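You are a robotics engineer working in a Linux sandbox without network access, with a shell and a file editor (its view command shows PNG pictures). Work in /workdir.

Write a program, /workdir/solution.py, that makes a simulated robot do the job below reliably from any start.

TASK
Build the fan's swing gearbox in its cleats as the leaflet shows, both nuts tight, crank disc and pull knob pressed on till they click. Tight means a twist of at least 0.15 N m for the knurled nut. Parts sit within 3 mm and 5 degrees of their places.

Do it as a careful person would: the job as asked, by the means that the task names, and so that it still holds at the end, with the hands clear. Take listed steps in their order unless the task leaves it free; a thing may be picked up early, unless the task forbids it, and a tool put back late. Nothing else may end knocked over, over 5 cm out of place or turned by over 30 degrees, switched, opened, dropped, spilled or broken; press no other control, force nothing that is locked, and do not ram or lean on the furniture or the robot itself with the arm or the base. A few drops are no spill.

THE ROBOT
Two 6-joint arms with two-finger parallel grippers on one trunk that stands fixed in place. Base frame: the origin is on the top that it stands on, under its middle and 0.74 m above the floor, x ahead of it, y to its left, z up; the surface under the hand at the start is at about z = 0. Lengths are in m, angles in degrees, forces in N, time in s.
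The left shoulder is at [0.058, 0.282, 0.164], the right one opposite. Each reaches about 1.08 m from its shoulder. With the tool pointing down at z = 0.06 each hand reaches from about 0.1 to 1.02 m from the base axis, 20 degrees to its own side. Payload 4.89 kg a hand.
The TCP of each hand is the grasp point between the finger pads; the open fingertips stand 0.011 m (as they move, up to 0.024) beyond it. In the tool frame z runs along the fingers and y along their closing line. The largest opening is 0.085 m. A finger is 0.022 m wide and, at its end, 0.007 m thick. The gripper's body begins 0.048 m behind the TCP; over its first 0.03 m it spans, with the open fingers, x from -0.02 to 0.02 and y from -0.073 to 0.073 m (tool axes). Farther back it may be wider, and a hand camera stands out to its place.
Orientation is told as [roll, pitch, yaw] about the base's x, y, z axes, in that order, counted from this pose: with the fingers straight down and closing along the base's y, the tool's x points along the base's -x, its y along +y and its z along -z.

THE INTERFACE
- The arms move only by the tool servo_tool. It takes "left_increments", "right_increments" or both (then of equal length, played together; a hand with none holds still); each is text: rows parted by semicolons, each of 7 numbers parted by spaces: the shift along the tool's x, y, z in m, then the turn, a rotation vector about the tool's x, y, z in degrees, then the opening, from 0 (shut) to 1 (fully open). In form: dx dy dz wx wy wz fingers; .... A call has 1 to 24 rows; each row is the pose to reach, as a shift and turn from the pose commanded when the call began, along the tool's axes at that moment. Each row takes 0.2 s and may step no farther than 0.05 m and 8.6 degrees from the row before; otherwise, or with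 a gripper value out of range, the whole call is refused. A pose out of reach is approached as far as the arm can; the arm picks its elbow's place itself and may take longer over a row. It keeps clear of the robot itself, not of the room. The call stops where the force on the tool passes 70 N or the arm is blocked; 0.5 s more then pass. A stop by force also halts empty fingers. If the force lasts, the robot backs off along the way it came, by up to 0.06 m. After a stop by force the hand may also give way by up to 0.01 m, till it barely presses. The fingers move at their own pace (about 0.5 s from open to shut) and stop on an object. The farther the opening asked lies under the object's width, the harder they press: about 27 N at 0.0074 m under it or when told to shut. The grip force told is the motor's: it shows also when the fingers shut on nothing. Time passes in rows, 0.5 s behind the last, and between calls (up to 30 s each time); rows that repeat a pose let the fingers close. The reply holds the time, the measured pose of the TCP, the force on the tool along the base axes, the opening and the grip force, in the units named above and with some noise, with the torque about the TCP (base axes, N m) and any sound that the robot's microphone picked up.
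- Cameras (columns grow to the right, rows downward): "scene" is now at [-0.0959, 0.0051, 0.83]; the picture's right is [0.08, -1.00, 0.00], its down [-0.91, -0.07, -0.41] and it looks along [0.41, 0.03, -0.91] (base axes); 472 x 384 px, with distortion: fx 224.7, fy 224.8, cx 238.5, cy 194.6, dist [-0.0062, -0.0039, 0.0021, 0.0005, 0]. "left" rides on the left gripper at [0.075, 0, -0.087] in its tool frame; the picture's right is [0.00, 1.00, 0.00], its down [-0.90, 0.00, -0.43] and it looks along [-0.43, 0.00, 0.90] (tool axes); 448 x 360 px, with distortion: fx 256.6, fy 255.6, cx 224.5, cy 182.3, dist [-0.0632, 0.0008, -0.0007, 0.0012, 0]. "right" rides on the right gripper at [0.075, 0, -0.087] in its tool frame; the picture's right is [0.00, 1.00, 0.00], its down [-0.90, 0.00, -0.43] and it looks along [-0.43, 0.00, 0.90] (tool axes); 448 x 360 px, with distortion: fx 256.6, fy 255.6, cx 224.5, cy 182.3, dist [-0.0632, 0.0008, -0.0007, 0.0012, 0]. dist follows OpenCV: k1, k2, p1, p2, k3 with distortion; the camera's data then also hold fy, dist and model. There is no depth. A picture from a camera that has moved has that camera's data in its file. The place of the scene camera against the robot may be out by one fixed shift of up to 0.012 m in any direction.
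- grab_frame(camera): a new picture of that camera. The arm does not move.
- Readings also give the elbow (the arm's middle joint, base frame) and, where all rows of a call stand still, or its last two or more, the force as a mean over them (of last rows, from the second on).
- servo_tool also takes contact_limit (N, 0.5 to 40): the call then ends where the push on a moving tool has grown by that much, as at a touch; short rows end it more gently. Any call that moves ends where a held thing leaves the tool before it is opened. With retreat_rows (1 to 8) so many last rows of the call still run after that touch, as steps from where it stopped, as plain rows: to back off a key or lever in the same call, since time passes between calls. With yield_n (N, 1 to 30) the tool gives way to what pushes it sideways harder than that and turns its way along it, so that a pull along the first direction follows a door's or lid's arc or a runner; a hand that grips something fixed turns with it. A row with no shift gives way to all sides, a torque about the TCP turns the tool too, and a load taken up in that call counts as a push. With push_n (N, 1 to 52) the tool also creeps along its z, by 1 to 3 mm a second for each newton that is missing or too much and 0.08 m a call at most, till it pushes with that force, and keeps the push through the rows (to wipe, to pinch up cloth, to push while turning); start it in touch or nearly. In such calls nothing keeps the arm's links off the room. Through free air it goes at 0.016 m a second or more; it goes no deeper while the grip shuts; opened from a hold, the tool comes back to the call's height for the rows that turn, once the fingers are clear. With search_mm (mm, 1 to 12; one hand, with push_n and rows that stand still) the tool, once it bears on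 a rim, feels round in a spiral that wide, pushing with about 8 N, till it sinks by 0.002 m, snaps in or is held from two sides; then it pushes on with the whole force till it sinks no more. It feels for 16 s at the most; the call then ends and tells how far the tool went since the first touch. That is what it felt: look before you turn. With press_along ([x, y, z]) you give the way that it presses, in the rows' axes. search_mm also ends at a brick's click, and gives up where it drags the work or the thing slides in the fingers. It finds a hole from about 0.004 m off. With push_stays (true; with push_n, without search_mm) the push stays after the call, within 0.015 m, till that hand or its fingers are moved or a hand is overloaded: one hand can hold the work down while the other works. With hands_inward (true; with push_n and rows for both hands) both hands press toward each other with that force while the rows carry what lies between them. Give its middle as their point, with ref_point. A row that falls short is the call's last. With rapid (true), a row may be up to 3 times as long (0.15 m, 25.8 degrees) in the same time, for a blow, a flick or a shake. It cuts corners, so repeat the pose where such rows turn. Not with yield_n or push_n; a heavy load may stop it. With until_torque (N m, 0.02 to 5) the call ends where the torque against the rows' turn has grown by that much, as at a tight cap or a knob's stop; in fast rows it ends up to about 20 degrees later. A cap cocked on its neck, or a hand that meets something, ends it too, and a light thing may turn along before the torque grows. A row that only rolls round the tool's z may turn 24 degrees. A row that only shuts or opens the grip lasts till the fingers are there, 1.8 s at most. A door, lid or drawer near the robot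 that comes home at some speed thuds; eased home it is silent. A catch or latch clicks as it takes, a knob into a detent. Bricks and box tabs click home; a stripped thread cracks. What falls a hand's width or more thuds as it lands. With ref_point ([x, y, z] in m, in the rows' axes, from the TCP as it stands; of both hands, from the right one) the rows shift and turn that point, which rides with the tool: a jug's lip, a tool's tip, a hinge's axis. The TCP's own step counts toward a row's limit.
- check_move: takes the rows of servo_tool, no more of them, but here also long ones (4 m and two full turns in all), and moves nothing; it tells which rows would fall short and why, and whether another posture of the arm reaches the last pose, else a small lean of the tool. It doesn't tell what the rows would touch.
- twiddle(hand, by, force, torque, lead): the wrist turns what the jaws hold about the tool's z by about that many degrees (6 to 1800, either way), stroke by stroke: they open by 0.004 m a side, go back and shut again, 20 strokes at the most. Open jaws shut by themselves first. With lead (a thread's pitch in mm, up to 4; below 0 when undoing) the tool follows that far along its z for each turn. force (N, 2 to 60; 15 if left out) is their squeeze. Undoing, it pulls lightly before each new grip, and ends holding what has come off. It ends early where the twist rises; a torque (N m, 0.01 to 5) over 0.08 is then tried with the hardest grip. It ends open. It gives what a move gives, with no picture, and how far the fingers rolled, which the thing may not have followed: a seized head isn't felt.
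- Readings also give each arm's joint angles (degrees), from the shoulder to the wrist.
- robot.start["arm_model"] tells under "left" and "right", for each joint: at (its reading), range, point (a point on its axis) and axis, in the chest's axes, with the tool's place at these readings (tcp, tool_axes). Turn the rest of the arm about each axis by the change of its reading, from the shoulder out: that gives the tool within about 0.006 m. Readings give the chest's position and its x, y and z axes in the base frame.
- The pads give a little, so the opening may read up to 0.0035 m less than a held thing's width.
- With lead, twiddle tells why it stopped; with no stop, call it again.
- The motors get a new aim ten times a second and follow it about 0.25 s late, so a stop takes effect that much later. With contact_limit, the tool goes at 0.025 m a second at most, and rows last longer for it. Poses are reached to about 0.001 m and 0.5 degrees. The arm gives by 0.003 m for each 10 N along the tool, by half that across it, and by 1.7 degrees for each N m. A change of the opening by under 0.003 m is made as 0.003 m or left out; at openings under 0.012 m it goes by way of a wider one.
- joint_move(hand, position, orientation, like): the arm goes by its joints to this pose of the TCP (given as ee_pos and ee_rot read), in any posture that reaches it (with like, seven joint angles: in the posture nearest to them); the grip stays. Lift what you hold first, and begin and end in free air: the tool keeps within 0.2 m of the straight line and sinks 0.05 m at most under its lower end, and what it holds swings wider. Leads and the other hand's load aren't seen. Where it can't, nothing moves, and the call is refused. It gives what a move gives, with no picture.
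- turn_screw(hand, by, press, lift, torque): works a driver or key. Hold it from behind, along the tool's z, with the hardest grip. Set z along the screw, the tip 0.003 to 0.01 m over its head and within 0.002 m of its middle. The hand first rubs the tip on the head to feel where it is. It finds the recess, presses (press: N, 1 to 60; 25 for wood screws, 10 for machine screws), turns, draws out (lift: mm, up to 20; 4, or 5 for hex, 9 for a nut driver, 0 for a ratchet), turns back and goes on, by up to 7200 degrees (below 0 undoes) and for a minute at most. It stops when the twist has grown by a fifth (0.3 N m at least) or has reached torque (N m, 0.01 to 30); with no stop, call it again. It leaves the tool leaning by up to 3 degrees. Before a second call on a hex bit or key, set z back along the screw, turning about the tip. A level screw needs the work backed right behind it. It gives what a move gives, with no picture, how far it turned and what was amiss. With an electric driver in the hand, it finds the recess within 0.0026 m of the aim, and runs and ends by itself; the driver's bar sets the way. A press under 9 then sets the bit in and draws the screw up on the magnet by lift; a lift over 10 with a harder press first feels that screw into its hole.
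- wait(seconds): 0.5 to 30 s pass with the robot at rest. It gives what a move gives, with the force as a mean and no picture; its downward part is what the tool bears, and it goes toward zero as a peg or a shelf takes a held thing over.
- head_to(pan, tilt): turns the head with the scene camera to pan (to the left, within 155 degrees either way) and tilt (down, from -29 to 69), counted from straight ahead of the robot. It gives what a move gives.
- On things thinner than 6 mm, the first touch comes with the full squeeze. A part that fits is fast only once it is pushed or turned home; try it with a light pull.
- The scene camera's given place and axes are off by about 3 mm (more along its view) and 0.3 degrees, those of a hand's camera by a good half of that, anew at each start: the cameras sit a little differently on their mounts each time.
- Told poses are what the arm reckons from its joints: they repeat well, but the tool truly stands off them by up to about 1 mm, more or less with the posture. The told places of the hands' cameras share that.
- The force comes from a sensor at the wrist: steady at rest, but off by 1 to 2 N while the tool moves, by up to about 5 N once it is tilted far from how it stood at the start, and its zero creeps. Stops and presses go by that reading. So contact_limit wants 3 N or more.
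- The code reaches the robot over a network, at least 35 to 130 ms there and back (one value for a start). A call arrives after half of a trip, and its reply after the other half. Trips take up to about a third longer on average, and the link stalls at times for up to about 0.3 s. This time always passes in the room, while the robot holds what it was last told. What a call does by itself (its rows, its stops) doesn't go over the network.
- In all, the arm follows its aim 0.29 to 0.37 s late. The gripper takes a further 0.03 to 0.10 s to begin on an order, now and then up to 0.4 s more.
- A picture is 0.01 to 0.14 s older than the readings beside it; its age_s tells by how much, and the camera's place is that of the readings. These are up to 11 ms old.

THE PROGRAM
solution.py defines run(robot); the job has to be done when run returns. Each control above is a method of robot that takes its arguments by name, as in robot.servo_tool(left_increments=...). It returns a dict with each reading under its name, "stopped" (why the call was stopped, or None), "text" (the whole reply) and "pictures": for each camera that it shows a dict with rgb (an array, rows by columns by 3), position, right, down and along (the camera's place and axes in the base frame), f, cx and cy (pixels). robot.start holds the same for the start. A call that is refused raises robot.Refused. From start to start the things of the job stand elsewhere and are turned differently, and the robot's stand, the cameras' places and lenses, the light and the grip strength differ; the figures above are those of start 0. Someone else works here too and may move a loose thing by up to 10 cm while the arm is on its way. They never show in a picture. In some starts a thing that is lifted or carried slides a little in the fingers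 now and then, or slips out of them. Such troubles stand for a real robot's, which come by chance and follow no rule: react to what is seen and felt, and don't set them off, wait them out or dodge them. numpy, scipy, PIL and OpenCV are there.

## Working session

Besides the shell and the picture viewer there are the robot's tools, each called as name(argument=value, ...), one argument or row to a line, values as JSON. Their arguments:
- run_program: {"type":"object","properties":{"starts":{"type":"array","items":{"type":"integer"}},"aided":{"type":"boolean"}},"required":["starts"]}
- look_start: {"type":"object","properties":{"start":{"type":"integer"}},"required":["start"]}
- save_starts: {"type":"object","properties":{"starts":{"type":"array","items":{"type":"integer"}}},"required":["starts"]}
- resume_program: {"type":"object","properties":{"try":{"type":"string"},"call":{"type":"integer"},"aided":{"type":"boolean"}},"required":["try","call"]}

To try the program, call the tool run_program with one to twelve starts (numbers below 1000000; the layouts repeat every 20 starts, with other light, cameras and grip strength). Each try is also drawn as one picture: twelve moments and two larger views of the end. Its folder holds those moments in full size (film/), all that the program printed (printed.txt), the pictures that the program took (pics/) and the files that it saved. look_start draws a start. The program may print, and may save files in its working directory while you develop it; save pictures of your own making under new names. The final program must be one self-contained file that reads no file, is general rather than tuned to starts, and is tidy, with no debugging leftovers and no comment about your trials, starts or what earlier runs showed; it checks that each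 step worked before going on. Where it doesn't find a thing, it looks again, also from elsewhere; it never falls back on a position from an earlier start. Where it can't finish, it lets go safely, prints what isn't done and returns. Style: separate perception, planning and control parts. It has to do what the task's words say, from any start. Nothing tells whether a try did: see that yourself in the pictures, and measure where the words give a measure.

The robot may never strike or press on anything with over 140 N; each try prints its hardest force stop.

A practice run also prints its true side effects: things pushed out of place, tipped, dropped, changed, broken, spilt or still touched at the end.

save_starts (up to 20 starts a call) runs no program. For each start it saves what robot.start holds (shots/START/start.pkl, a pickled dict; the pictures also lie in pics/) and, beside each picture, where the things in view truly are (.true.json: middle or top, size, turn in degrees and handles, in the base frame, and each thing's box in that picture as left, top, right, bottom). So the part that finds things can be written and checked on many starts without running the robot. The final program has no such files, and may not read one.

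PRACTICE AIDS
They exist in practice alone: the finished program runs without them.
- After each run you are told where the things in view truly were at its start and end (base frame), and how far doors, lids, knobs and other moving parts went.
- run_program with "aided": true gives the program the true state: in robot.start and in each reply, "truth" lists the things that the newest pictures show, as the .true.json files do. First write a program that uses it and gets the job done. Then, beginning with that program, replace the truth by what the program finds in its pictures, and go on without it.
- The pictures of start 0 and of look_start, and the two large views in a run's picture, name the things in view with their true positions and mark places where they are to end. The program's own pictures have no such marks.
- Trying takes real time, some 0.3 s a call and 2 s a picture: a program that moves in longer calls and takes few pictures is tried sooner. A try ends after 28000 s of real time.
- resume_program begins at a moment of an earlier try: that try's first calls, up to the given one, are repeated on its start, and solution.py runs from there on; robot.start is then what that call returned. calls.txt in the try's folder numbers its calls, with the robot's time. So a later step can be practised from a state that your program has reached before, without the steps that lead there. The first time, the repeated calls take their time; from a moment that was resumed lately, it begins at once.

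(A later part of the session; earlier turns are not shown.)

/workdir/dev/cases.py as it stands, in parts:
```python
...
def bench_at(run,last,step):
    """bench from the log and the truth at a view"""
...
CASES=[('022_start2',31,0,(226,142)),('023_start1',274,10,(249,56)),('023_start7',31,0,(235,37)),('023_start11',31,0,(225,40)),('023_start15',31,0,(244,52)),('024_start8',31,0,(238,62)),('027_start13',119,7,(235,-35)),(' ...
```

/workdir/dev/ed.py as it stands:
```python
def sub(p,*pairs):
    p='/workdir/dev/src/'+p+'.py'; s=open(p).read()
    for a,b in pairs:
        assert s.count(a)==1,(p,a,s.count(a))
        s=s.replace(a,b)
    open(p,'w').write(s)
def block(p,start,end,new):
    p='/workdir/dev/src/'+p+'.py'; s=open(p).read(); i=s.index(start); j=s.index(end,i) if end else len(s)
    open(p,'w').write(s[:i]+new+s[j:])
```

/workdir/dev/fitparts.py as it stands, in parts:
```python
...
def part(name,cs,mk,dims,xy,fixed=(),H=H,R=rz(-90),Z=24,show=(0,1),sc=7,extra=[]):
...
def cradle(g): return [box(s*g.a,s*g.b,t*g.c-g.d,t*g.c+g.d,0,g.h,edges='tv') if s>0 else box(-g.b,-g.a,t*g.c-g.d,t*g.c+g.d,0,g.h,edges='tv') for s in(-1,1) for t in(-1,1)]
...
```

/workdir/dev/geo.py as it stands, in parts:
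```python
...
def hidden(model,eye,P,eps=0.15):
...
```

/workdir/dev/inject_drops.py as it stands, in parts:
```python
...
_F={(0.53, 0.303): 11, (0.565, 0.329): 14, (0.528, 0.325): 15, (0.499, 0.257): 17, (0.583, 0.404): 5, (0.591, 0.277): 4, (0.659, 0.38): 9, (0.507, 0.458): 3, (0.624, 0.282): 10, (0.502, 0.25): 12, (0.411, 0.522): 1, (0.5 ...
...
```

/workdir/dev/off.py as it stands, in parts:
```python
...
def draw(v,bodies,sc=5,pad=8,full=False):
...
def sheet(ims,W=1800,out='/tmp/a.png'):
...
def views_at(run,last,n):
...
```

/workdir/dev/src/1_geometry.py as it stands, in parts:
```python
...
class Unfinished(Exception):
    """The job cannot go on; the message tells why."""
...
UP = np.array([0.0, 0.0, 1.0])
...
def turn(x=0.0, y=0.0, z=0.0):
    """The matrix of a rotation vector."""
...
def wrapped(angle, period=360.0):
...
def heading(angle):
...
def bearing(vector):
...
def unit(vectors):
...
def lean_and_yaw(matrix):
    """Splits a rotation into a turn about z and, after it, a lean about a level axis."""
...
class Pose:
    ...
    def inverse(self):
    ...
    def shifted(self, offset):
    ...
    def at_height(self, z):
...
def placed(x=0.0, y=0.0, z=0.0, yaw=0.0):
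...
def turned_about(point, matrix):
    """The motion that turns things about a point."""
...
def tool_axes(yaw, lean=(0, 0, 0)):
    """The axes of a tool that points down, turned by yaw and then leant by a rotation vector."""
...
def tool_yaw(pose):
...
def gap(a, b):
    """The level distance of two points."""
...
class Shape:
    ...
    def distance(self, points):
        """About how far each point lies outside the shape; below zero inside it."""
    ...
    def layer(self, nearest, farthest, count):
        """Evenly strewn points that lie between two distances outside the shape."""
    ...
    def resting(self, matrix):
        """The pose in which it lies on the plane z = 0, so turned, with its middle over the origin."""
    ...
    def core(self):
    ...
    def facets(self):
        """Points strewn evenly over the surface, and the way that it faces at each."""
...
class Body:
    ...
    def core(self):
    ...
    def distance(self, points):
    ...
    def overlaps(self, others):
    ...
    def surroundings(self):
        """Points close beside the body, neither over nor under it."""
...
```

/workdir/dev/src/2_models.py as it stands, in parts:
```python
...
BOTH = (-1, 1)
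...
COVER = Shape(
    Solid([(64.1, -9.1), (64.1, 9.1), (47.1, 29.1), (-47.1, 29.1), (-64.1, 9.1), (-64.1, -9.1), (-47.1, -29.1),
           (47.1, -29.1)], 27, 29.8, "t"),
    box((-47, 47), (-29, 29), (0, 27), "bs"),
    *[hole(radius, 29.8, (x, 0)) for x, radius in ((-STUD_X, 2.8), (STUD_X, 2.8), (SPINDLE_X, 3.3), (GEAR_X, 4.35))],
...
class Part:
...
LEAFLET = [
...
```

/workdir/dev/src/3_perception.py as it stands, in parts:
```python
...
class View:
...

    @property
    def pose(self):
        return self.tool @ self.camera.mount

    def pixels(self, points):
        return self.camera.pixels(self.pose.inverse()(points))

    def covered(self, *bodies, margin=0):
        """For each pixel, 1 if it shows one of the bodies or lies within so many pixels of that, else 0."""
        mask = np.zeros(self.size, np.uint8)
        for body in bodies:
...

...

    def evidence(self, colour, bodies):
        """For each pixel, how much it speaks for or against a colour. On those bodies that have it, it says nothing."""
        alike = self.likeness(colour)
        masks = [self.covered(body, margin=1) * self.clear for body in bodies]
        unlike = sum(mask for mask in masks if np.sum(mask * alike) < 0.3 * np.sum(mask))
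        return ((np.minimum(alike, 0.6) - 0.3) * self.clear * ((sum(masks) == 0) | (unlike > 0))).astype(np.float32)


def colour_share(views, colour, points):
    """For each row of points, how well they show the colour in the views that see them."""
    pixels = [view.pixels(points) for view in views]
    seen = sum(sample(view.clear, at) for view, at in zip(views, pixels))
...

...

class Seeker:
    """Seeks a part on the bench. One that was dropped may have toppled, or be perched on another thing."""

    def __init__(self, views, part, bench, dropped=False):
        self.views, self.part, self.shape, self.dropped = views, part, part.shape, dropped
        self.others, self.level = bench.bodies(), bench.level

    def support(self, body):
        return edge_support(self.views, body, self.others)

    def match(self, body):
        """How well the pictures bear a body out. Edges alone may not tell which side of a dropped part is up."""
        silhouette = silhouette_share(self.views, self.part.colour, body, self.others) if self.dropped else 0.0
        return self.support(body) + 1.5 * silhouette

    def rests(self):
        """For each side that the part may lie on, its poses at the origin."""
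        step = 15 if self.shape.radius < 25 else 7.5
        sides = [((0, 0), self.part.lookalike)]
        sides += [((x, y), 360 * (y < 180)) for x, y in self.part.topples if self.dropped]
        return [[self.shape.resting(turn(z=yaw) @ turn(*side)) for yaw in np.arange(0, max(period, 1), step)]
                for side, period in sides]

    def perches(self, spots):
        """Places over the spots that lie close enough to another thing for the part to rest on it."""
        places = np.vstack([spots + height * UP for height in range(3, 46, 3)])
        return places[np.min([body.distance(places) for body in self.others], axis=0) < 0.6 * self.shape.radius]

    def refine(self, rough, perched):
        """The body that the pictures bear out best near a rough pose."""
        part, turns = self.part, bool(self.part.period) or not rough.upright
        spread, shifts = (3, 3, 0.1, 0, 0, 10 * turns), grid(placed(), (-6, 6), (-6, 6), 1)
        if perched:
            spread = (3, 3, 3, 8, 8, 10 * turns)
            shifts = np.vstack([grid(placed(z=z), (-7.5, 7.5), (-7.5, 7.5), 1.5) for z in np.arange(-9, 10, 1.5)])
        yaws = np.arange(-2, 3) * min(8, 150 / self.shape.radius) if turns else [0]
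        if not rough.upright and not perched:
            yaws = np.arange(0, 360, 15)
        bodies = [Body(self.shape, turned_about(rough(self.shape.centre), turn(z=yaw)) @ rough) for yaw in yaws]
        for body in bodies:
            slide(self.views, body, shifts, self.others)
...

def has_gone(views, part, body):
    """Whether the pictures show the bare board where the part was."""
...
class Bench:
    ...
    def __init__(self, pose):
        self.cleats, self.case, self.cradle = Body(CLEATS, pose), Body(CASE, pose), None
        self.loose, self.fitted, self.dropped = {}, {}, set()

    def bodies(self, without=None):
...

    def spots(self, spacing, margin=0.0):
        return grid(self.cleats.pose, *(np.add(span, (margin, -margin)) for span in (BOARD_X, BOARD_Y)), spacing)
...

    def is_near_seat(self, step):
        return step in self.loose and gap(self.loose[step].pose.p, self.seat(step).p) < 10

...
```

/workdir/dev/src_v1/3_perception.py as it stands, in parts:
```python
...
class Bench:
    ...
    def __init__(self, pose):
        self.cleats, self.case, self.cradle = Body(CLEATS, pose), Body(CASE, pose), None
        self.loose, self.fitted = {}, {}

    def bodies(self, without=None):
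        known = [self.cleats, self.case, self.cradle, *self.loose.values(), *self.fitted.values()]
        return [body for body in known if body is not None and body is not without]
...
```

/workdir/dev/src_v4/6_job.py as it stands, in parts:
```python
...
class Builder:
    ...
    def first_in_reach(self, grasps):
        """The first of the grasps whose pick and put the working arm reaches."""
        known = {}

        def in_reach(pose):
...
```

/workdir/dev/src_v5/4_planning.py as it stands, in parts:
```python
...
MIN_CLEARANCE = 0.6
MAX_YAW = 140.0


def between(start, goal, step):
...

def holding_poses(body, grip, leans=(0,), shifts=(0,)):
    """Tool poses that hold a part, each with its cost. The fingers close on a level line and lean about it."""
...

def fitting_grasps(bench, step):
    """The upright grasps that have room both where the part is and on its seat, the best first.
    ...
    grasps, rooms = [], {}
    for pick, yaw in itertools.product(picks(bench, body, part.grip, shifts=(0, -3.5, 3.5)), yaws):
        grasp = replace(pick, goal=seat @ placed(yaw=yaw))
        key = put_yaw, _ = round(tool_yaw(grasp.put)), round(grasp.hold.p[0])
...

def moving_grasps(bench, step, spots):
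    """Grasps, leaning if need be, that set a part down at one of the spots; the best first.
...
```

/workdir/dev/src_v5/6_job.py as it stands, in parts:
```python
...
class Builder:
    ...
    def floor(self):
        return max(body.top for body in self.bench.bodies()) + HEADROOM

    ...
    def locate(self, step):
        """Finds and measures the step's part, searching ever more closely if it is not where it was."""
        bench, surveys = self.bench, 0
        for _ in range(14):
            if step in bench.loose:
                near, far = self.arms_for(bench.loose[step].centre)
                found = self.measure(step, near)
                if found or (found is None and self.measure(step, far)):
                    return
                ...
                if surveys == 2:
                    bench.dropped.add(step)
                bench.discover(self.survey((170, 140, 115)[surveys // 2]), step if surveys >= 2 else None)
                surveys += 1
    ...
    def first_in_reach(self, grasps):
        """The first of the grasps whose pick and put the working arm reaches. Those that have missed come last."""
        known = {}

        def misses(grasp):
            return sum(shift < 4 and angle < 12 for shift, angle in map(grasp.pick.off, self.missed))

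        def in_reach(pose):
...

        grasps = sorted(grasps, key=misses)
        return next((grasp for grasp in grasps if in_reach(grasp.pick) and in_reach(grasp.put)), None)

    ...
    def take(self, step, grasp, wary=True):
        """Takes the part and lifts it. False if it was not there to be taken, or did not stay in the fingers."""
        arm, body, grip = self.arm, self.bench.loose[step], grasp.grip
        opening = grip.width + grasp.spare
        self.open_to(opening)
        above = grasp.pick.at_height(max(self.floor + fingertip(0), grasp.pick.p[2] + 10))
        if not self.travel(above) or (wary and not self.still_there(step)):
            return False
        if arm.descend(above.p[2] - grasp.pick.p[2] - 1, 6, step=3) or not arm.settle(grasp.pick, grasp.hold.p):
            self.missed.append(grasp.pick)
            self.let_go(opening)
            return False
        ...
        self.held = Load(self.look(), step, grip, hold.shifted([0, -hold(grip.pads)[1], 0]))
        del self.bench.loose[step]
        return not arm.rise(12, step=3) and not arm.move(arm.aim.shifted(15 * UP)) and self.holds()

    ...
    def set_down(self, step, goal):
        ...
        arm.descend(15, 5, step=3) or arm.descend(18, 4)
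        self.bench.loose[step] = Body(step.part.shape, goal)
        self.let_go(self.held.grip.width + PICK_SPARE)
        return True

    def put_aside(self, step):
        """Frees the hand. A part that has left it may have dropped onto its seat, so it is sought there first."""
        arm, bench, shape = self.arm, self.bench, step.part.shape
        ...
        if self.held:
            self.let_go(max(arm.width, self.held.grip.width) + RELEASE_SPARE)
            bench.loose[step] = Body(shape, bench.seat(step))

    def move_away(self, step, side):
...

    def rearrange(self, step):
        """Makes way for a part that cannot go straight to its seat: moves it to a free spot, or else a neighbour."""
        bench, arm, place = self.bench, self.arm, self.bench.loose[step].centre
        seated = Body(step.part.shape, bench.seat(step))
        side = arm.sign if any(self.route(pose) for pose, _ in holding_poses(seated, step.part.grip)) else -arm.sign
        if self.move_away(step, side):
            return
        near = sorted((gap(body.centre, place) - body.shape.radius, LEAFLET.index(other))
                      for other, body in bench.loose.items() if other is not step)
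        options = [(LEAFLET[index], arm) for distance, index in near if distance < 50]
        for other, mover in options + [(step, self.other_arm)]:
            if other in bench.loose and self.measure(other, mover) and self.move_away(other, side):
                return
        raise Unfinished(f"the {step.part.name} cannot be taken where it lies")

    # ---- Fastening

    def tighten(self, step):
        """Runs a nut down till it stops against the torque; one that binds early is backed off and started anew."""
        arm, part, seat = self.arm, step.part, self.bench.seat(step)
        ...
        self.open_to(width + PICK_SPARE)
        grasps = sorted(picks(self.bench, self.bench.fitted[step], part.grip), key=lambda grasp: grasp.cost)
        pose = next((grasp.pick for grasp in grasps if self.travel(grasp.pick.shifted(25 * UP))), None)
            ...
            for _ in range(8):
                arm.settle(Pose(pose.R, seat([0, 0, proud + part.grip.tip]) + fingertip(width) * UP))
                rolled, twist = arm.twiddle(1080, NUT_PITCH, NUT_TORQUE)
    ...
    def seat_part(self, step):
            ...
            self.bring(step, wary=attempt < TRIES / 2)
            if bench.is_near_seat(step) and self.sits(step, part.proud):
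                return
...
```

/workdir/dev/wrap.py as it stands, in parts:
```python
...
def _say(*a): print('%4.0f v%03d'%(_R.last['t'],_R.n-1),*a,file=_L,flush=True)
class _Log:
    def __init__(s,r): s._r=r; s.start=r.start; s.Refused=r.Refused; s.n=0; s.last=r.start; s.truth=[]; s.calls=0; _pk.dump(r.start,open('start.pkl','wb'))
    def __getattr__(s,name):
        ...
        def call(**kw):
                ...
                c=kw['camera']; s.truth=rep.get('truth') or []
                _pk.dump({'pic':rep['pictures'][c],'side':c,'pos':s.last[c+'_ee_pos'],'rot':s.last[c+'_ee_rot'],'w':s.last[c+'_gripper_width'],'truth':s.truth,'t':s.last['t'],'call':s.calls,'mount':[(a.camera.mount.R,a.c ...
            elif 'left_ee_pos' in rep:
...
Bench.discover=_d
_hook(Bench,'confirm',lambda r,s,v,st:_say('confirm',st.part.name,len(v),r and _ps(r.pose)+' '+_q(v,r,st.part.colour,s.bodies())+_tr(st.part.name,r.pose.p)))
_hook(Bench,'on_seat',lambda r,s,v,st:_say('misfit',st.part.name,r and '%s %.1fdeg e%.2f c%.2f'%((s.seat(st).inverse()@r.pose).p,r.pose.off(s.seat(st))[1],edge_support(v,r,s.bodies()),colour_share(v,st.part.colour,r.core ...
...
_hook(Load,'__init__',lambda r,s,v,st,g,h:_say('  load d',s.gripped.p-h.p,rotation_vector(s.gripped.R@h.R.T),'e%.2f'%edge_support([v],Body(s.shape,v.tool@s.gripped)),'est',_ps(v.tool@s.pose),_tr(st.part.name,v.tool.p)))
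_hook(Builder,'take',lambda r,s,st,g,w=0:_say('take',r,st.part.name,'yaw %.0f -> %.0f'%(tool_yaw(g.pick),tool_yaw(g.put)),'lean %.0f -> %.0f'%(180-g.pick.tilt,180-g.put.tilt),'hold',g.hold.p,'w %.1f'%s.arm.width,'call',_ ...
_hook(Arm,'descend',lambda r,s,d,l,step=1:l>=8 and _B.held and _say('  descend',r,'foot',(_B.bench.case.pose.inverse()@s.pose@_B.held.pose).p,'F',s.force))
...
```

```bash
cd /workdir; cat > /tmp/e.py <<'E'
exec(open('/workdir/dev/ed.py').read())
block('3_perception','class Seeker:','def has_gone','''class Seeker:
    """Seeks a part on the bench. One that was dropped may have toppled, or be perched on another thing."""

    def __init__(self, views, part, bench, dropped=False):
        self.views, self.part, self.shape, self.dropped = views, part, part.shape, dropped
        self.others, self.level = bench.bodies(), bench.level

    def support(self, body):
        return edge_support(self.views, body, self.others)

    def match(self, body):
        """How well the pictures bear a body out. Edges alone may not tell which side of a dropped part is up."""
        silhouette = silhouette_share(self.views, self.part.colour, body, self.others) if self.dropped else 0.0
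        return self.support(body) + 1.5 * silhouette

    def rests(self):
        """For each side that the part may lie on, its poses at the origin."""
        step = 15 if self.shape.radius < 25 else 7.5
        sides = [((0, 0), self.part.lookalike)]
        sides += [((x, y), 360 * (y < 180)) for x, y in self.part.topples if self.dropped]
        return [[self.shape.resting(turn(z=yaw) @ turn(*side)) for yaw in np.arange(0, max(period, 1), step)]
                for side, period in sides]

    def right_way_round(self, body, spread):
        """Settles between the turns that leave the part's outline much the same."""
        if self.part.period > self.part.lookalike:
            yaws = np.arange(0, 360, self.part.lookalike)
            body = max((Body(self.shape, body.pose @ placed(yaw=yaw)) for yaw in yaws), key=self.support)
            fit(self.views, [body], spread, self.others)
        return body

    def lying(self, rough):
        """The body that the pictures bear out best near a rough pose, at its height and on the same side."""
        turns = bool(self.part.period) or not rough.upright
        spread, shifts = (3, 3, 0.1, 0, 0, 10 * turns), grid(placed(), (-6, 6), (-6, 6), 1)
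        yaws = np.arange(-2, 3) * min(8, 150 / self.shape.radius) if turns else [0]
        bodies = [Body(self.shape, turned_about(rough(self.shape.centre), turn(z=yaw)) @ rough)
                  for yaw in (yaws if rough.upright else np.arange(0, 360, 15))]
        for body in bodies:
            fit(self.views, [slide(self.views, body, shifts, self.others)], spread, self.others)
        return self.right_way_round(max(bodies, key=self.match), spread if rough.upright else (3, 3, 0.1, 3, 3, 10))

    def perched(self, guesses):
        """The body that the pictures bear out best on or against another thing, any way up.

        A fit may stick short of the truth, so the best ones are shaken and fitted anew.
        """
        shape, spread, chance = self.shape, (3, 3, 3, 10, 10, 10), np.random.default_rng(0)

        def fitted(pose):
            body = Body(shape, self.part.most_upright(pose))
            for reaches in ((6, 5, 4, 3), (3, 2, 1.5, 1.5)):
                fit(self.views, [body], spread, self.others, reaches, placed(*body.centre))
            return self.match(body) * self.can_perch(body), body

        places = np.vstack([body.pose(body.shape.layer(1, shape.radius, int(body.shape.radius ** 2)))
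                            for body in self.others])
        shown = [] if shape is COVER else self.others  # The cover may hide all that it lies on.
        poses = search_tumbled(self.views, [view.evidence(self.part.colour, shown) for view in self.views], shape,
                               places[places[:, 2] > self.level + 3])
        poses = [pose for pose in poses if not Body(shape, pose).overlaps(self.others)][:16]
        found = [fitted(pose) for pose in [*guesses, *poses]]
        for rank in [0, 1, 2, 0] * 8 if len(found) > 2 else []:
            body = sorted(found, key=lambda entry: -entry[0])[rank][1]
            shaken = turned_about(body.centre, turn(*chance.normal(0, 250 / shape.radius, 3))) @ body.pose
            found.append(fitted(shaken.shifted(chance.normal(0, 2, 3))))
        return [self.right_way_round(max(found, key=lambda entry: entry[0])[1], spread)] if found else []

    def can_perch(self, body):
        """Whether the body touches another without being in it or in the board, and is not mostly hidden."""
        skin = body.pose(self.shape.facets[0])
        seen, unhidden = (sum(len(seen_edges(view, body, others)[0]) for view in self.views)
                          for others in (self.others, []))
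        return body.bottom > self.level - 1.5 and not body.overlaps(self.others) and seen > 0.55 * unhidden \\
            and min(other.distance(skin).min() for other in self.others) < 3.5

    def merit(self, body, perched):
        """How likely it is that the body is the part; zero if it cannot be. In doubt it stands on the board."""
        colour, around = self.part.colour, body.surroundings()[None]
        edges, filled = self.support(body), colour_share(self.views, colour, body.core[None])[0]
        apart = (unlike_share(self.views, colour, around) if perched else bare_share(self.views, around))[0]
        if edges < 0.38 or filled < 0.3 or apart < 0.4 or not in_sight(self.views, body) or body.overlaps(self.others):
            return 0.0
        if perched and (edges < 0.45 or not self.can_perch(body)):
            return 0.0
        return self.match(body) + 0.3 * (filled + apart) - 0.15 * perched

    def find(self, spots, guesses=(), perches=False, hint=False):
        """The part's body near one of the guessed poses, at one of the spots or, if asked, perched; or None.

        As a hint of where to look more closely, the least unlikely body will do.
        """
        poses = [pose for pose in guesses if not perches or Body(self.shape, pose).bottom < self.level + 0.5]
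        for rests in self.rests():
            poses += search(self.views, self.shape, self.part.colour, spots, rests, self.others)
        bodies = [(self.lying(pose), False) for pose in poses]
        bodies += [(body, True) for body in (self.perched(guesses) if perches else [])]
        merit, body = max(((self.merit(*entry), entry[0]) for entry in bodies), key=lambda e: e[0], default=(0, None))
        if not merit and hint:
            return max((body for body, _ in bodies if not body.overlaps(self.others)), key=self.match, default=None)
        return body if merit else None


''')
sub('3_perception',
('''        self.loose, self.fitted, self.dropped = {}, {}, set()
''','''        self.loose, self.fitted = {}, {}
        self.dropped = {}   # for each step whose part has fallen, about where that was
        self.missed = []    # the tool poses at which a part could not be gripped
'''))
sub('1_geometry',)
E
python /tmp/e.py; sed -i '/^import copy$/d' dev/src/1_geometry.py; cat > /tmp/t.py <<'E'
exec(open('/workdir/dev/cases.py').read())
ims=[]
for run,last,i,xy in CASES[1:]:
    run='runs/'+run; V=views_at(run,last,4); st=LEAFLET[i]; b,_=bench_at(run,last,st); part=st.part; sh=part.shape
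    t=time.time(); S=Seeker(V,part,b,True); P=S.perched([]); t1=time.time()-t; F=S.find(b.spots(3),[],True)
    print(run,part.name,xy,'%.1fs %.1fs'%(t1,time.time()-t-t1))
    for body in P+[F]*bool(F): print('   e%.2f m%.2f merit %.2f %.2f'%(S.support(body),S.match(body),S.merit(body,True),S.merit(body,False)),body.centre,'tilt %.0f yaw %.0f'%(body.pose.tilt,body.pose.yaw))
E
python /tmp/t.py
```

```text
runs/023_start1 crank disc (249, 56) 7.6s 19.9s
   e0.51 m1.44 merit 1.79 0.00 [249.08  56.13  78.57] tilt 49 yaw -97
   e0.51 m1.44 merit 1.79 0.00 [249.08  56.13  78.57] tilt 49 yaw -97
runs/023_start7 worm shaft (235, 37) 6.4s 8.2s
   e0.75 m1.64 merit 1.97 2.04 [234.67  37.27  39.95] tilt 1 yaw 97
   e0.75 m1.64 merit 1.97 2.04 [234.67  37.27  39.95] tilt 1 yaw 97
runs/023_start11 worm shaft (225, 40) 6.4s 8.4s
   e0.62 m1.61 merit 1.94 2.04 [225.31  40.72  39.99] tilt 1 yaw 71
   e0.62 m1.61 merit 1.94 2.04 [225.31  40.72  39.99] tilt 1 yaw 71
runs/023_start15 worm shaft (244, 52) 6.2s 8.2s
   e0.70 m1.68 merit 1.98 2.11 [244.04  52.14  31.21] tilt 1 yaw 69
   e0.70 m1.68 merit 1.98 2.11 [244.04  52.14  31.21] tilt 1 yaw 69
runs/024_start8 worm shaft (238, 62) 6.3s 7.5s
   e0.75 m1.64 merit 1.92 2.04 [237.77  62.15  32.84] tilt 8 yaw -138
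   e0.75 m1.64 merit 1.92 2.04 [237.77  62.15  32.84] tilt 8 yaw -138
runs/027_start13 cover (235, -35) 10.0s 22.0s
   e0.71 m2.12 merit 2.50 2.62 [234.51 -34.89  62.51] tilt 27 yaw -88
   e0.71 m2.12 merit 2.50 2.62 [234.51 -34.89  62.51] tilt 27 yaw -88
runs/027_start4 bearing block (279, 35) 1.4s 12.9s
   e0.82 m2.14 merit 0.00 2.64 [279.48  34.96  29.71] tilt 0 yaw 98
runs/021_start17 bearing block (263, 111) 1.4s 10.2s
```

```bash
cd /workdir; cat > /tmp/e.py <<'E'
exec(open('/workdir/dev/ed.py').read())
block('3_perception','    def evidence(self','def colour_share','''    def evidence(self, colour, bodies):
        """For each pixel, how much it speaks for a colour, beyond what is usual on the bodies, or against it."""
        alike, usual = self.likeness(colour), np.full(self.size, 0.3, np.float32)
        for body in bodies:
            mask = self.covered(body, margin=1) * self.clear > 0
            if mask.any():
                usual[mask] = np.maximum(usual[mask], np.quantile(alike[mask], 0.9))
        return (np.clip(alike - usual, 0, 0.3) + np.minimum(alike - 0.3, 0)) * self.clear


''')
block('3_perception','''    @property
    def level(self):''','    def spots(','''    @property
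    def level(self):
        return self.cleats.pose.p[2]

    @property
    def top(self):
        """The height of the tallest thing, with an allowance for a lost part that may lie on it."""
        return max(body.top for body in self.bodies()) + 25 * any(map(self.is_lost, LEAFLET))

''')
sub('3_perception',('''    def is_near_seat(self, step):
''','''    def is_lost(self, step):
        return step in self.dropped and step not in self.loose and step not in self.fitted

    def is_near_seat(self, step):
'''))
# ---- planning
block('4_planning','def holding_poses','def fitting_grasps','''def closing_lines(body, grip):
    """The directions, not too steep, in which the fingers can close on a part."""
    axes = body.pose.R
    if grip.across is not None:
        lines = np.outer(BOTH, axes @ heading(grip.across))
    else:
        level = unit(np.cross(UP if body.pose.tilt > 4 else [1, 0, 0], axes[:, 2]))
        lines = [turn(*axes[:, 2] * angle) @ level for angle in range(0, 360, 15)]
    return [line for line in lines if abs(line[2]) < 0.72 and abs(wrapped(bearing(line) - 90)) <= MAX_YAW]


def holding_poses(body, grip, leans=(0,), shifts=(0,), depth=None):
    """Tool poses that hold a part, each with its cost. The fingers lean about the line on which they close."""
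    pads = body.pose(grip.pads)
    for line, lean, shift in itertools.product(closing_lines(body, grip), leans, shifts):
        yaw, slant = wrapped(bearing(line) - 90), np.degrees(np.arcsin(line[2]))
        straight = tool_axes(yaw, heading(yaw) * slant)
        axes = turn(*line * lean) @ straight
        tips = pads + (depth or grip.depth) * axes[:, 2] + shift * heading(yaw)
        tips -= straight[:, 2] * max(0, body.bottom + 1.2 + 11 * abs(axes[2, 0]) - tips[2])
        aside, _, beyond = (tips - pads) @ axes
        if abs(aside) < 7.5 and beyond > 0:
            cost = abs(yaw) / 90 + abs(aside) / 3 + np.hypot(lean, slant) / 10 + max(0, grip.depth - 1 - beyond)
            yield Pose(axes, tips - axes[:, 2] * fingertip(grip.width)), cost


def backed_off(tool, distance=APPROACH):
    return tool @ placed(z=-distance)


def picks(bench, body, grip, poses, least=MIN_CLEARANCE):
    """The grasps, still without a goal, at those of the holding poses that the fingers have room for and can get to."""
    others, itself = (Clutter(bodies, body.pose.p, bench.level) for bodies in (bench.bodies(without=body), [body]))
    for pose, cost in poses:
        if itself.clearance(pose, grip.width + 2) < 0.3:
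            continue
        way = [backed_off(pose, APPROACH / 2), backed_off(pose), backed_off(pose).shifted(15 * UP)]
        cost += 4 * sum(shift < 4 and angle < 20 for shift, angle in map(pose.off, bench.missed))
        for spare, penalty in ((min(PICK_SPARE, FULLY_OPEN - grip.width - 2), 0), (RELEASE_SPARE, 2), (3, 5)):
            room = others.clearance(pose, grip.width, grip.width + spare)
            if room >= least and all(clutter.clearance(passed, grip.width + spare) >= least
                                     for clutter in (others, itself) for passed in way):
                cost += penalty + (5 - room) / 2 + 8 * max(0, MIN_CLEARANCE - room)
                yield Grasp(grip, pose, pose.inverse() @ body.pose, spare, cost)
                break


''')
sub('4_planning',('MAX_YAW = 140.0\n','MAX_YAW = 140.0\nAPPROACH = 25.0       # the last stretch of the way to a part, along the fingers\n'),
('''    for pick, yaw in itertools.product(picks(bench, body, part.grip, shifts=(0, -3.5, 3.5)), yaws):
''','''    poses = holding_poses(body, part.grip, shifts=(0, -3.5, 3.5))
    for pick, yaw in itertools.product(picks(bench, body, part.grip, poses), yaws):
'''))
block('4_planning','def moving_grasps',None,'''def moving_picks(bench, body, grips, count=200):
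    """The best of the grasps, still without a goal, that do to move a part: leaning, shallow or tight if need be."""
    leans, shifts = ((0, -15, 15, -25, 25), (0, -4, 4, -7, 7)) if body.pose.upright else (range(-60, 61, 10), (0, -4, 4))
    found = []
    for rank, grip in enumerate(grips):
        poses = sorted((entry for depth in (grip.depth, 1.5) for entry in holding_poses(body, grip, leans, shifts, depth)),
                       key=lambda entry: entry[1])
        found += [replace(pick, cost=pick.cost + rank / 2)
                  for pick in itertools.islice(picks(bench, body, grip, poses, least=-0.5), count)]
    return sorted(found, key=lambda pick: pick.cost)


def moving_grasps(bench, step, spots):
    """Grasps that set a part down at one of the spots; the best first.

    The part ends upright and turned as on its seat, as far as the wrist allows.
    """
    part, body = step.part, bench.loose[step]
    clutters = [Clutter(bench.bodies(without=body), spot, bench.level) for spot in spots]
    options = []
    for pick in moving_picks(bench, body, part.grips):
        for axes in rightings(body.pose, pick.pick):
            wanted = wrapped(bench.seat(step).yaw - lean_and_yaw(axes)[1], part.period) if part.period else 0
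            put = Pose(axes @ pick.hold.R.T, np.zeros(3))
            yaw = tool_yaw(put)
            swings = [np.clip(yaw + wanted, -MAX_YAW, MAX_YAW) - yaw]
            swings += [] if put.tilt > 150 else list(np.arange(-135, 136, 45) - yaw)
            options += [(pick.cost + place + (180 - put.tilt) / 10 + abs(swing - wanted) / 90, pick, axes, swing, place)
                        for swing in swings for place in range(len(spots))]
    for _, pick, axes, swing, place in sorted(options, key=lambda option: option[0]):
        grasp = replace(pick, goal=placed(*spots[place]) @ part.shape.resting(turn(z=swing) @ axes))
        release = grasp.put.shifted((0 if grasp.put.tilt > 150 else 5) * UP)  # A leaning finger may touch down first.
        if clutters[place].clearance(release, pick.grip.width, pick.grip.width + PICK_SPARE) >= MIN_CLEARANCE:
            yield grasp


''')
# ---- job
sub('6_job',
('''        self.missed = []    # the tool poses at which a part could not be gripped
''',''),
("return max(body.top for body in self.bench.bodies()) + HEADROOM","return self.bench.top + HEADROOM"),
('''        bench, surveys = self.bench, 0
        for _ in range(14):''','''        bench, surveys = self.bench, 0
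        if bench.is_lost(step):
            place = np.array([*bench.dropped[step][:2], bench.level + 15])
            self.use(self.arms_for(place)[0])
            bench.discover(self.look_at(place, (-75, -25, 25, 75)) or [self.look()], step)
        for _ in range(16):'''),
('''                    bench.dropped.add(step)
                bench.discover(self.survey((170, 140, 115)[surveys // 2]), step if surveys >= 2 else None)''',
'''                    bench.dropped.setdefault(step, bench.seat(step).p)
                bench.discover(self.survey((170, 140, 115)[surveys // 2]), step if surveys >= 2 else None)'''),
('''            bench.dropped.add(step)
            return False''','''            bench.dropped.setdefault(step, seat.p)
            return False'''),
('''whose pick and put the working arm reaches. Those that have missed come last."""
        known = {}

        def misses(grasp):
            return sum(shift < 4 and angle < 12 for shift, angle in map(grasp.pick.off, self.missed))
''','''whose pick and put the working arm reaches."""
        known = {}
'''),
('''        grasps = sorted(grasps, key=misses)
''',''),
('''        arm, body, grip = self.arm, self.bench.loose[step], grasp.grip
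''','''        arm, bench, body, grip = self.arm, self.bench, self.bench.loose[step], grasp.grip
'''),
('''        above = grasp.pick.at_height(max(self.floor + fingertip(0), grasp.pick.p[2] + 10))
        if not self.travel(above) or (wary and not self.still_there(step)):
            return False
        if arm.descend(above.p[2] - grasp.pick.p[2] - 1, 6, step=3) or not arm.settle(grasp.pick, grasp.hold.p):
            self.missed.append(grasp.pick)
''','''        near = backed_off(grasp.pick)
        above = near.shifted(max(1, self.floor - near(hand(round(opening)).corners)[:, 2].min()) * UP)
        if not self.travel(above) or (wary and not self.still_there(step)):
            return False
        if arm.move(near, backed_off(grasp.pick, 1), step=3, contact_limit=6) or not arm.settle(grasp.pick, grasp.hold.p):
            bench.missed.append(grasp.pick)
            arm.move(near, step=5)
'''),
('''            self.missed.append(grasp.pick)
            self.let_go(max(''','''            bench.missed.append(grasp.pick)
            self.let_go(max('''),
('''        del self.bench.loose[step]
''','''        del bench.loose[step]
        bench.dropped.pop(step, None)
'''),
('''        self.bench.loose[step] = Body(step.part.shape, goal)
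''','''        self.bench.loose[step] = Body(step.part.shape, goal)
        if arm.aim.tilt < 150 or not goal.upright:  # Let go like that, it may well topple.
            self.bench.dropped[step] = goal.p
'''),
('''"""Frees the hand. A part that has left it may have dropped onto its seat, so it is sought there first."""''','''"""Frees the hand, or notes where the part has left it."""'''),
('''            self.let_go(max(arm.width, self.held.grip.width) + RELEASE_SPARE)
            bench.loose[step] = Body(shape, bench.seat(step))
''','''            bench.dropped[step] = (arm.pose @ self.held.pose)(shape.centre)
            self.let_go(max(arm.width, self.held.grip.width) + RELEASE_SPARE)
'''),
("grasps = sorted(picks(self.bench, self.bench.fitted[step], part.grip), key=lambda grasp: grasp.cost)",
 "nut = self.bench.fitted[step]\n        grasps = sorted(picks(self.bench, nut, part.grip, holding_poses(nut, part.grip)), key=lambda grasp: grasp.cost)"),
("proud + part.grip.tip]","proud + part.grip.height - part.grip.depth]"),
("if bench.is_near_seat(step) and self.sits(step, part.proud):","if (bench.is_near_seat(step) or bench.is_lost(step)) and self.sits(step, part.proud):"),
)
block('6_job','    def rearrange(','    # ---- Fastening','''    def rearrange(self, step):
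        """Makes way for a part that cannot go straight to its seat: moves it to a free spot, or else a neighbour."""
        bench, arm, place = self.bench, self.arm, self.bench.loose[step].centre
        seated = Body(step.part.shape, bench.seat(step))
        side = arm.sign if any(self.route(pose) for pose, _ in holding_poses(seated, step.part.grip)) else -arm.sign
        if self.move_away(step, side):
            return
        near = sorted((gap(body.centre, place) - body.shape.radius, LEAFLET.index(other))
                      for other, body in bench.loose.items() if other is not step)
        options = [(LEAFLET[index], arm) for distance, index in near if distance < 50]
        for other, mover in options + [(step, self.other_arm)]:
            if other in bench.loose and self.measure(other, mover) and self.move_away(other, side):
                if bench.is_lost(other):
                    self.locate(other)
                return
        if step in bench.loose:
            raise Unfinished(f"the {step.part.name} cannot be taken where it lies")

''')
E
python /tmp/e.py; cat > /tmp/t.py <<'E'
exec(open('/workdir/dev/cases.py').read())
ims=[]
for run,last,i,xy in CASES[1:]+[('021_start17',50,1,(263,111)),('027_start9',79,3,(341,106))]:
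    run='runs/'+run; V=views_at(run,last,4 if last not in(50,79) else 3); st=LEAFLET[i]; b,_=bench_at(run,last,st); part=st.part; sh=part.shape
    t=time.time(); S=Seeker(V,part,b,True); P=S.perched([]); t1=time.time()-t; F=S.find(b.spots(3),[],True)
    print(run,part.name,xy,'%.1fs %.1fs'%(t1,time.time()-t-t1))
    for body in P+[F]*bool(F): print('   e%.2f m%.2f merit %.2f %.2f'%(S.support(body),S.match(body),S.merit(body,True),S.merit(body,False)),body.centre,'tilt %.0f yaw %.0f'%(body.pose.tilt,body.pose.yaw))
    if F:
        b.loose[st]=F; t=time.time(); n=len(fitting_grasps(b,st)); spots=free_spots(b,b.case.pose.p+[90,70,0],sh.radius,without=F)[:3]
        G=list(itertools.islice(moving_grasps(b,st,spots),3000)); print('   fitting',n,'moving',len(G),'%.1fs'%(time.time()-t))
        for g in G[:1]+G[300:301]: print('      ',g.grip,'spare',g.spare,'cost %.1f'%g.cost,'lean %.0f -> %.0f yaw %.0f -> %.0f'%(180-g.pick.tilt,180-g.put.tilt,tool_yaw(g.pick),tool_yaw(g.put)),g.hold.p)
E
python /tmp/t.py
```

```text
runs/023_start1 crank disc (249, 56) 7.8s 19.9s
   e0.51 m1.44 merit 1.79 0.00 [249.06  56.13  78.58] tilt 49 yaw -97
   e0.51 m1.44 merit 1.79 0.00 [249.06  56.13  78.58] tilt 49 yaw -97
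   fitting 0 moving 862 22.4s
       Grip(width=29.4, height=11, across=None, y=0.0, depth=4.0) spare 12.0 cost 5.3 lean 32 -> 18 yaw -32 -> -27 [ 3.43  0.   29.86]
       Grip(width=29.4, height=11, across=None, y=0.0, depth=4.0) spare 12.0 cost 12.1 lean 50 -> 1 yaw -19 -> -12 [ 2.41  0.   33.47]
runs/023_start7 worm shaft (235, 37) 5.8s 7.7s
   e0.75 m1.64 merit 1.95 2.03 [234.64  37.25  39.98] tilt 1 yaw -83
   e0.75 m1.64 merit 1.95 2.03 [234.64  37.25  39.98] tilt 1 yaw -83
   fitting 6 moving 464 3.7s
       Grip(width=72, height=6.4, across=90, y=0.0, depth=4.9) spare 11.0 cost 0.9 lean 0 -> 1 yaw -83 -> -90 [-0.09  0.   16.83]
       Grip(width=5.6, height=6.4, across=0, y=32, depth=2.1) spare 12.0 cost 7.1 lean 15 -> 15 yaw 7 -> -0 [36.05  0.   38.18]
runs/023_start11 worm shaft (225, 40) 5.6s 7.8s
   e0.61 m1.61 merit 1.94 2.04 [225.32  40.71  40.  ] tilt 1 yaw 71
   e0.61 m1.61 merit 1.94 2.04 [225.32  40.71  40.  ] tilt 1 yaw 71
   fitting 6 moving 419 3.6s
       Grip(width=72, height=6.4, across=90, y=0.0, depth=4.9) spare 11.0 cost 2.3 lean 0 -> 1 yaw 71 -> 90 [-0.1   0.   16.83]
       Grip(width=5.6, height=6.4, across=0, y=32, depth=2.1) spare 12.0 cost 7.2 lean 15 -> 15 yaw -19 -> -0 [-28.72  -0.    21.13]
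runs/023_start15 worm shaft (244, 52) 5.6s 7.3s
   e0.70 m1.68 merit 1.99 2.10 [244.04  52.13  31.24] tilt 1 yaw 69
   e0.70 m1.68 merit 1.99 2.10 [244.04  52.13  31.24] tilt 1 yaw 69
   fitting 0 moving 63 2.4s
       Grip(width=5.6, height=6.4, across=0, y=24, depth=2.1) spare 12.0 cost 7.0 lean 1 -> 1 yaw -21 -> 0 [-27.9    0.    29.36]
runs/024_start8 worm shaft (238, 62) 5.3s 7.0s
   e0.75 m1.64 merit 1.92 2.04 [237.76  62.15  32.84] tilt 8 yaw -138
   e0.75 m1.64 merit 1.92 2.04 [237.76  62.15  32.84] tilt 8 yaw -138
   fitting 0 moving 0 3.1s
runs/027_start13 cover (235, -35) 9.4s 20.0s
   e0.71 m2.12 merit 2.50 2.62 [234.51 -34.89  62.51] tilt 27 yaw -88
   e0.71 m2.12 merit 2.50 2.62 [234.51 -34.89  62.51] tilt 27 yaw -88
   fitting 0 moving 2510 5.6s
       Grip(width=58, height=18, across=90, y=0.0, depth=4.0) spare 12.0 cost 3.7 lean 27 -> 0 yaw -88 -> -90 [ 0.01  0.   33.09]
       Grip(width=58, height=18, across=90, y=0.0, depth=4.0) spare 12.0 cost 6.2 lean 39 -> 30 yaw -81 -> -90 [-12.46   0.    28.69]
runs/027_start4 bearing block (279, 35) 4.6s 15.9s
   e0.41 m1.39 merit 0.00 1.94 [280.    35.    33.61] tilt 52 yaw 89
   e0.82 m2.14 merit 0.00 2.64 [279.48  34.96  29.71] tilt 0 yaw 98
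   fitting 0 moving 240 4.2s
       Grip(width=22.7, height=9, across=0, y=0.0, depth=4.0) spare 12.0 cost 9.2 lean 15 -> 15 yaw 8 -> -0 [ 1.53  0.   32.08]
runs/021_start17 bearing block (263, 111) 3.4s 12.2s
   e0.72 m1.95 merit 0.00 0.00 [252.74  98.97  46.46] tilt 10 yaw -95
runs/021_start17 bearing block (263, 111) 3.7s 11.8s
   e0.53 m1.76 merit 2.12 2.26 [263.   111.57  29.63] tilt 13 yaw 80
   e0.83 m2.10 merit 0.00 2.60 [262.98 111.5   29.69] tilt 0 yaw 90
   fitting 1 moving 301 3.8s
       Grip(width=22.7, height=7, across=0, y=0.0, depth=4.0) spare 12.0 cost 2.3 lean 0 -> 0 yaw -0 -> 0 [ 7.    0.   26.85]
       Grip(width=22.7, height=9, across=0, y=0.0, depth=4.0) spare 12.0 cost 15.2 lean 25 -> 25 yaw -0 -> -0 [-3.8   0.   30.51]
runs/027_start9 large crank gear (341, 106) 3.7s 8.4s
   e0.67 m1.67 merit 0.00 0.00 [236.6   -8.76  77.61] tilt 34 yaw -174
   e0.76 m2.14 merit 0.00 2.67 [340.04  85.53  37.45] tilt 116 yaw -91
   fitting 0 moving 115 2.1s
       Grip(width=14, height=22, across=None, y=0.0, depth=4.0) spare 12.0 cost 5.0 lean 40 -> 76 yaw 89 -> 45 [-21.39   0.    25.27]
```

```bash
cd /workdir; cat > /tmp/t2.py <<'E'
exec(open('/workdir/dev/cases.py').read())
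run,last,i,xy=CASES[5]; run='runs/'+run; V=views_at(run,last,4); st=LEAFLET[i]; b,_=bench_at(run,last,st); part=st.part
F=Seeker(V,part,b,True).find(b.spots(3),[],True); b.loose[st]=F
print(F.pose([[0,-36,6.4],[0,36,6.4]]), b.cradle.pose.p)
others, itself = (Clutter(bodies, F.pose.p, b.level) for bodies in (b.bodies(without=F), [F]))
for grip in part.grips:
    R=[]
    for d in (grip.depth,1.5):
      for pose,cost in holding_poses(F,grip,(0,-15,15,-25,25,-40,40),(0,-4,4,-7,7),d):
        R.append((round(others.clearance(pose,grip.width,grip.width+3),1),round(itself.clearance(pose,grip.width+2),1),round(180-pose.tilt),round(tool_yaw(pose)),d,round(min(c.clearance(backed_off(pose,x),grip.width+3) for c in(others,itself) for x in (12,25)),1)))
    print(grip,sorted([r for r in R if r[1]>0.3],reverse=True)[:3],len(R))
sheet([draw(v,[F,b.cradle,b.cleats],sc=3) for v in V[1:3]],W=1500)
E
python /tmp/t2.py | sed 's/np.float64//g'
```

```text
[[213.93  88.64  27.72]
 [261.6   35.67  37.96]] [227.2  85.1  23.9]
Grip(width=72, height=6.4, across=90, y=0.0, depth=4.9) [((-6.5), (1.0), 8, 42, 1.5, (-2.0)), ((-6.5), (1.0), 8, -138, 1.5, (-2.0)), ((-6.6), (1.0), 8, 42, 1.5, (-2.0))] 108
Grip(width=12.8, height=6.4, across=0, y=0.0, depth=4.0) [((-4.1), (1.0), 15, 132, 1.5, (-2.3)), ((-4.1), (1.0), 15, -48, 1.5, (-2.3)), ((-4.5), (1.1), 1, 132, 1.5, (3.5))] 108
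Grip(width=5.6, height=6.4, across=0, y=-32, depth=2.1) [((-6.8), (1.1), 25, 132, 2.1, (0.3)), ((-6.8), (1.1), 25, -48, 2.1, (0.3)), ((-6.8), (1.0), 25, 132, 2.1, (-1.5))] 40
Grip(width=5.6, height=6.4, across=0, y=-24, depth=2.1) [((-5.1), (0.4), 25, 132, 1.5, (0.9)), ((-5.1), (0.4), 25, -48, 1.5, (0.9)), ((-5.2), (0.6), 25, 132, 2.1, (0.8))] 64
Grip(width=5.6, height=6.4, across=0, y=24, depth=2.1) [((-1.6), (1.0), 25, 132, 1.5, (1.8)), ((-1.6), (1.0), 25, 132, 1.5, (0.7)), ((-1.6), (1.0), 25, -48, 1.5, (1.8))] 108
Grip(width=5.6, height=6.4, across=0, y=32, depth=2.1) [((-1.2), (1.0), 25, 132, 2.1, (1.7)), ((-1.2), (1.0), 25, -48, 2.1, (1.7)), ((-1.4), (0.6), 15, 132, 2.1, (1.2))] 108
```

```bash
cd /workdir; cat > /tmp/e.py <<'E'
exec(open('/workdir/dev/ed.py').read())
sub('3_perception',
('''        found = [fitted(pose) for pose in [*guesses, *poses]]
        for rank in [0, 1, 2, 0] * 8 if len(found) > 2 else []:
            body = sorted(found, key=lambda entry: -entry[0])[rank][1]
            shaken = turned_about(body.centre, turn(*chance.normal(0, 250 / shape.radius, 3))) @ body.pose
            found.append(fitted(shaken.shifted(chance.normal(0, 2, 3))))
        return [self.right_way_round(max(found, key=lambda entry: entry[0])[1], spread)] if found else []
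''','''        righted = [turned_about(pose(shape.centre), turn(*-lean_and_yaw(pose.R)[0])) @ pose
                   for pose in map(self.part.most_upright, poses[:5])]
        found = [fitted(pose) for pose in [*guesses, *poses, *righted]]
        for rank, hard in [(0, 1), (1, 2), (2, 2), (0, 2)] * 9 if len(found) > 2 else []:
            body = sorted(found, key=lambda entry: -entry[0])[rank][1]
            shaken = turned_about(body.centre, turn(*chance.normal(0, hard * 180 / shape.radius, 3))) @ body.pose
            found.append(fitted(shaken.shifted(chance.normal(0, 2, 3))))
        return [self.right_way_round(max(found, key=lambda entry: entry[0])[1], spread)] if found else []
'''),
('''            return self.match(body) * self.can_perch(body), body''','''            return self.match(body) - (not self.can_perch(body)) / 2, body'''))
sub('4_planning',('least=-0.5','least=-1.5'))
E
python /tmp/e.py; sed -i 's/CASES\[1:\]+/CASES[5:8:2]+/' /tmp/t.py; python /tmp/t.py
python - <<'E'
s=open('/workdir/dev/inject_drops.py').read(); F=[l for l in s.split('\n') if l.startswith('_F=')][0]
open('/workdir/dev/inject_case.py','w').write('''
# ---- development only: drops parts over the case on purpose
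'''+F+'''
_K0={2:0,3:1,5:2,6:3,7:4,8:5,9:6,10:7,11:8,12:9,14:10,15:11}
_done=set(); _rng=np.random.default_rng()
_lower=Builder.lower
def _inj(s,st,goal):
    k=_F.get(tuple(round(float(x),3) for x in _R.start['left_ee_pos'][:2]),0); i=LEAFLET.index(st)
    if i not in _done and i>=_K0.get(k,0):
        _done.add(i); a=s.arm; way=s.route(goal.shifted((st.part.lead+11)*UP)@s.held.pose.inverse())
        a.move(way[0]); w=a.width; D=gap(way[0].p,way[-2].p); left=_rng.uniform(3,65); 
        end=way[-2].shifted([*_rng.normal(0,1.5,2),0]); u=unit(end.p-way[0].p)
        mid=Pose(end.R,end.p-u*min(D-5,max(0,left-22)))
        poses=between(way[0],mid,35); n=len(poses); poses+=[end,end,end] if left>22 else [end]*3
        if left<=22: n-= left>11
        rows=a.rows(poses); key=list(rows)[0]; R=rows[key].split(';')
        R=R[:n]+[r.rsplit(' ',1)[0]+' %.3f'%min(1,(w+10)/85) for r in R[n:]]
        try: a.read(a.robot.servo_tool(**{key:';'.join(R)})); a.aim=a.pose; a.opening=min(85,w+10)
        except a.robot.Refused as e: _say('refused',e)
        _say('INJECTED',st.part.name,'%.0f of %.0f'%(left,D))
    return _lower(s,st,goal)
Builder.lower=_inj
''')
w=open('/workdir/dev/wrap.py').read()
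if '_sk' not in w:
    w=w.replace("_hook(Bench,'confirm'","""def _sk(r,s,g):
    for b in r: _say('  perched',s.part.name,b.centre,'tilt %.0f yaw %.0f e%.2f m%.2f merit %.2f'%(b.pose.tilt,b.pose.yaw,s.support(b),s.match(b),s.merit(b,True)),s.can_perch(b),_tr(s.part.name,b.centre))
_hook(Seeker,'perched',_sk)
_hook(Bench,'confirm'""").replace("'hold',g.hold.p,","'hold',g.hold.p,'grip %g/%g sp %g cost %.1f'%(g.grip.width,g.grip.height,g.spare,g.cost),")
    w=w.replace("""'held':_B.held""","""'bench':_bs(),'held':_B.held""").replace("class _Log:","""def _bs():
    b=_B.bench; f=lambda x:x and (x.pose.R,x.pose.p)
    return b and dict(cleats=f(b.cleats),case=f(b.case),cradle=f(b.cradle),loose={LEAFLET.index(k):f(v) for k,v in b.loose.items()},fitted={LEAFLET.index(k):f(v) for k,v in b.fitted.items()})
class _Log:""")
    open('/workdir/dev/wrap.py','w').write(w)
E
awk 'length>120{print FILENAME": "FNR": "length}' dev/src/*.py; grep -n "\.tip\b\|dropped" dev/src/*.py dev/wrap.py | cut -c1-170
```

```text
runs/024_start8 worm shaft (238, 62) 7.1s 9.5s
   e0.75 m1.64 merit 1.92 2.04 [237.79  62.16  32.81] tilt 8 yaw -138
   e0.75 m1.64 merit 1.92 2.04 [237.79  62.16  32.81] tilt 8 yaw -138
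   fitting 0 moving 12 3.4s
       Grip(width=5.6, height=6.4, across=0, y=32, depth=2.1) spare 12.0 cost 24.8 lean 25 -> 17 yaw -48 -> 0 [28.85  0.   20.51]
runs/027_start4 bearing block (279, 35) 6.6s 18.2s
   e0.51 m1.73 merit 2.11 2.23 [280.84  35.18  29.83] tilt 3 yaw 87
   e0.82 m2.14 merit 0.00 2.64 [279.48  34.96  29.71] tilt 0 yaw 98
   fitting 0 moving 349 4.4s
       Grip(width=22.7, height=9, across=0, y=0.0, depth=4.0) spare 12.0 cost 9.2 lean 15 -> 15 yaw 8 -> -0 [ 1.53  0.   32.08]
       Grip(width=10, height=9, across=90, y=0.0, depth=4.0) spare 5.0 cost 25.8 lean 15 -> 15 yaw -82 -> -90 [ 1.53  0.   32.38]
runs/021_start17 bearing block (263, 111) 4.5s 13.2s
   e0.85 m2.17 merit 0.00 2.67 [263.14 111.49  29.62] tilt 2 yaw -91
   e0.83 m2.10 merit 0.00 2.60 [262.98 111.5   29.69] tilt 0 yaw 90
   fitting 1 moving 389 3.9s
       Grip(width=22.7, height=7, across=0, y=0.0, depth=4.0) spare 12.0 cost 2.3 lean 0 -> 0 yaw -0 -> 0 [ 7.    0.   26.85]
       Grip(width=10, height=7, across=90, y=0.0, depth=4.0) spare 12.0 cost 17.0 lean 15 -> 15 yaw 90 -> 90 [ 8.81  0.   25.98]
runs/027_start9 large crank gear (341, 106) 4.6s 10.1s
   e0.68 m1.68 merit 0.00 0.00 [236.64  -3.67  82.52] tilt 26 yaw -156
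   e0.76 m2.14 merit 0.00 2.67 [340.04  85.53  37.45] tilt 116 yaw -91
   fitting 0 moving 115 2.3s
       Grip(width=14, height=22, across=None, y=0.0, depth=4.0) spare 12.0 cost 5.0 lean 40 -> 76 yaw 89 -> 45 [-21.39   0.    25.27]
dev/src/4_planning.py: 164: 121
dev/src/4_planning.py: 167: 123
dev/src/6_job.py: 234: 122
dev/src/6_job.py: 344: 122
dev/src/3_perception.py:330:    """Seeks a part on the bench. One that was dropped may have toppled, or be perched on another thing."""
dev/src/3_perception.py:332:    def __init__(self, views, part, bench, dropped=False):
dev/src/3_perception.py:333:        self.views, self.part, self.shape, self.dropped = views, part, part.shape, dropped
dev/src/3_perception.py:340:        """How well the pictures bear a body out. Edges alone may not tell which side of a dropped part is up."""
dev/src/3_perception.py:341:        silhouette = silhouette_share(self.views, self.part.colour, body, self.others) if self.dropped else 0.0
dev/src/3_perception.py:348:        sides += [((x, y), 360 * (y < 180)) for x, y in self.part.topples if self.dropped]
dev/src/3_perception.py:487:        self.dropped = {}   # for each step whose part has fallen, about where that was
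dev/src/3_perception.py:522:        return step in self.dropped and step not in self.loose and step not in self.fitted
dev/src/3_perception.py:531:        body = Seeker(views, step.part, self, step in self.dropped).find(spots, [known.pose], step in self.dropped)
dev/src/3_perception.py:548:            body = Seeker(views, step.part, self, step in self.dropped).find(spots, guesses, step is lost, step is lost)
dev/src/6_job.py:153:            place = np.array([*bench.dropped[step][:2], bench.level + 15])
dev/src/6_job.py:166:                    bench.dropped.setdefault(step, bench.seat(step).p)
dev/src/6_job.py:182:            bench.dropped.setdefault(step, seat.p)
dev/src/6_job.py:249:        bench.dropped.pop(step, None)
dev/src/6_job.py:284:            self.bench.dropped[step] = goal.p
dev/src/6_job.py:300:            bench.dropped[step] = (arm.pose @ self.held.pose)(shape.centre)
```

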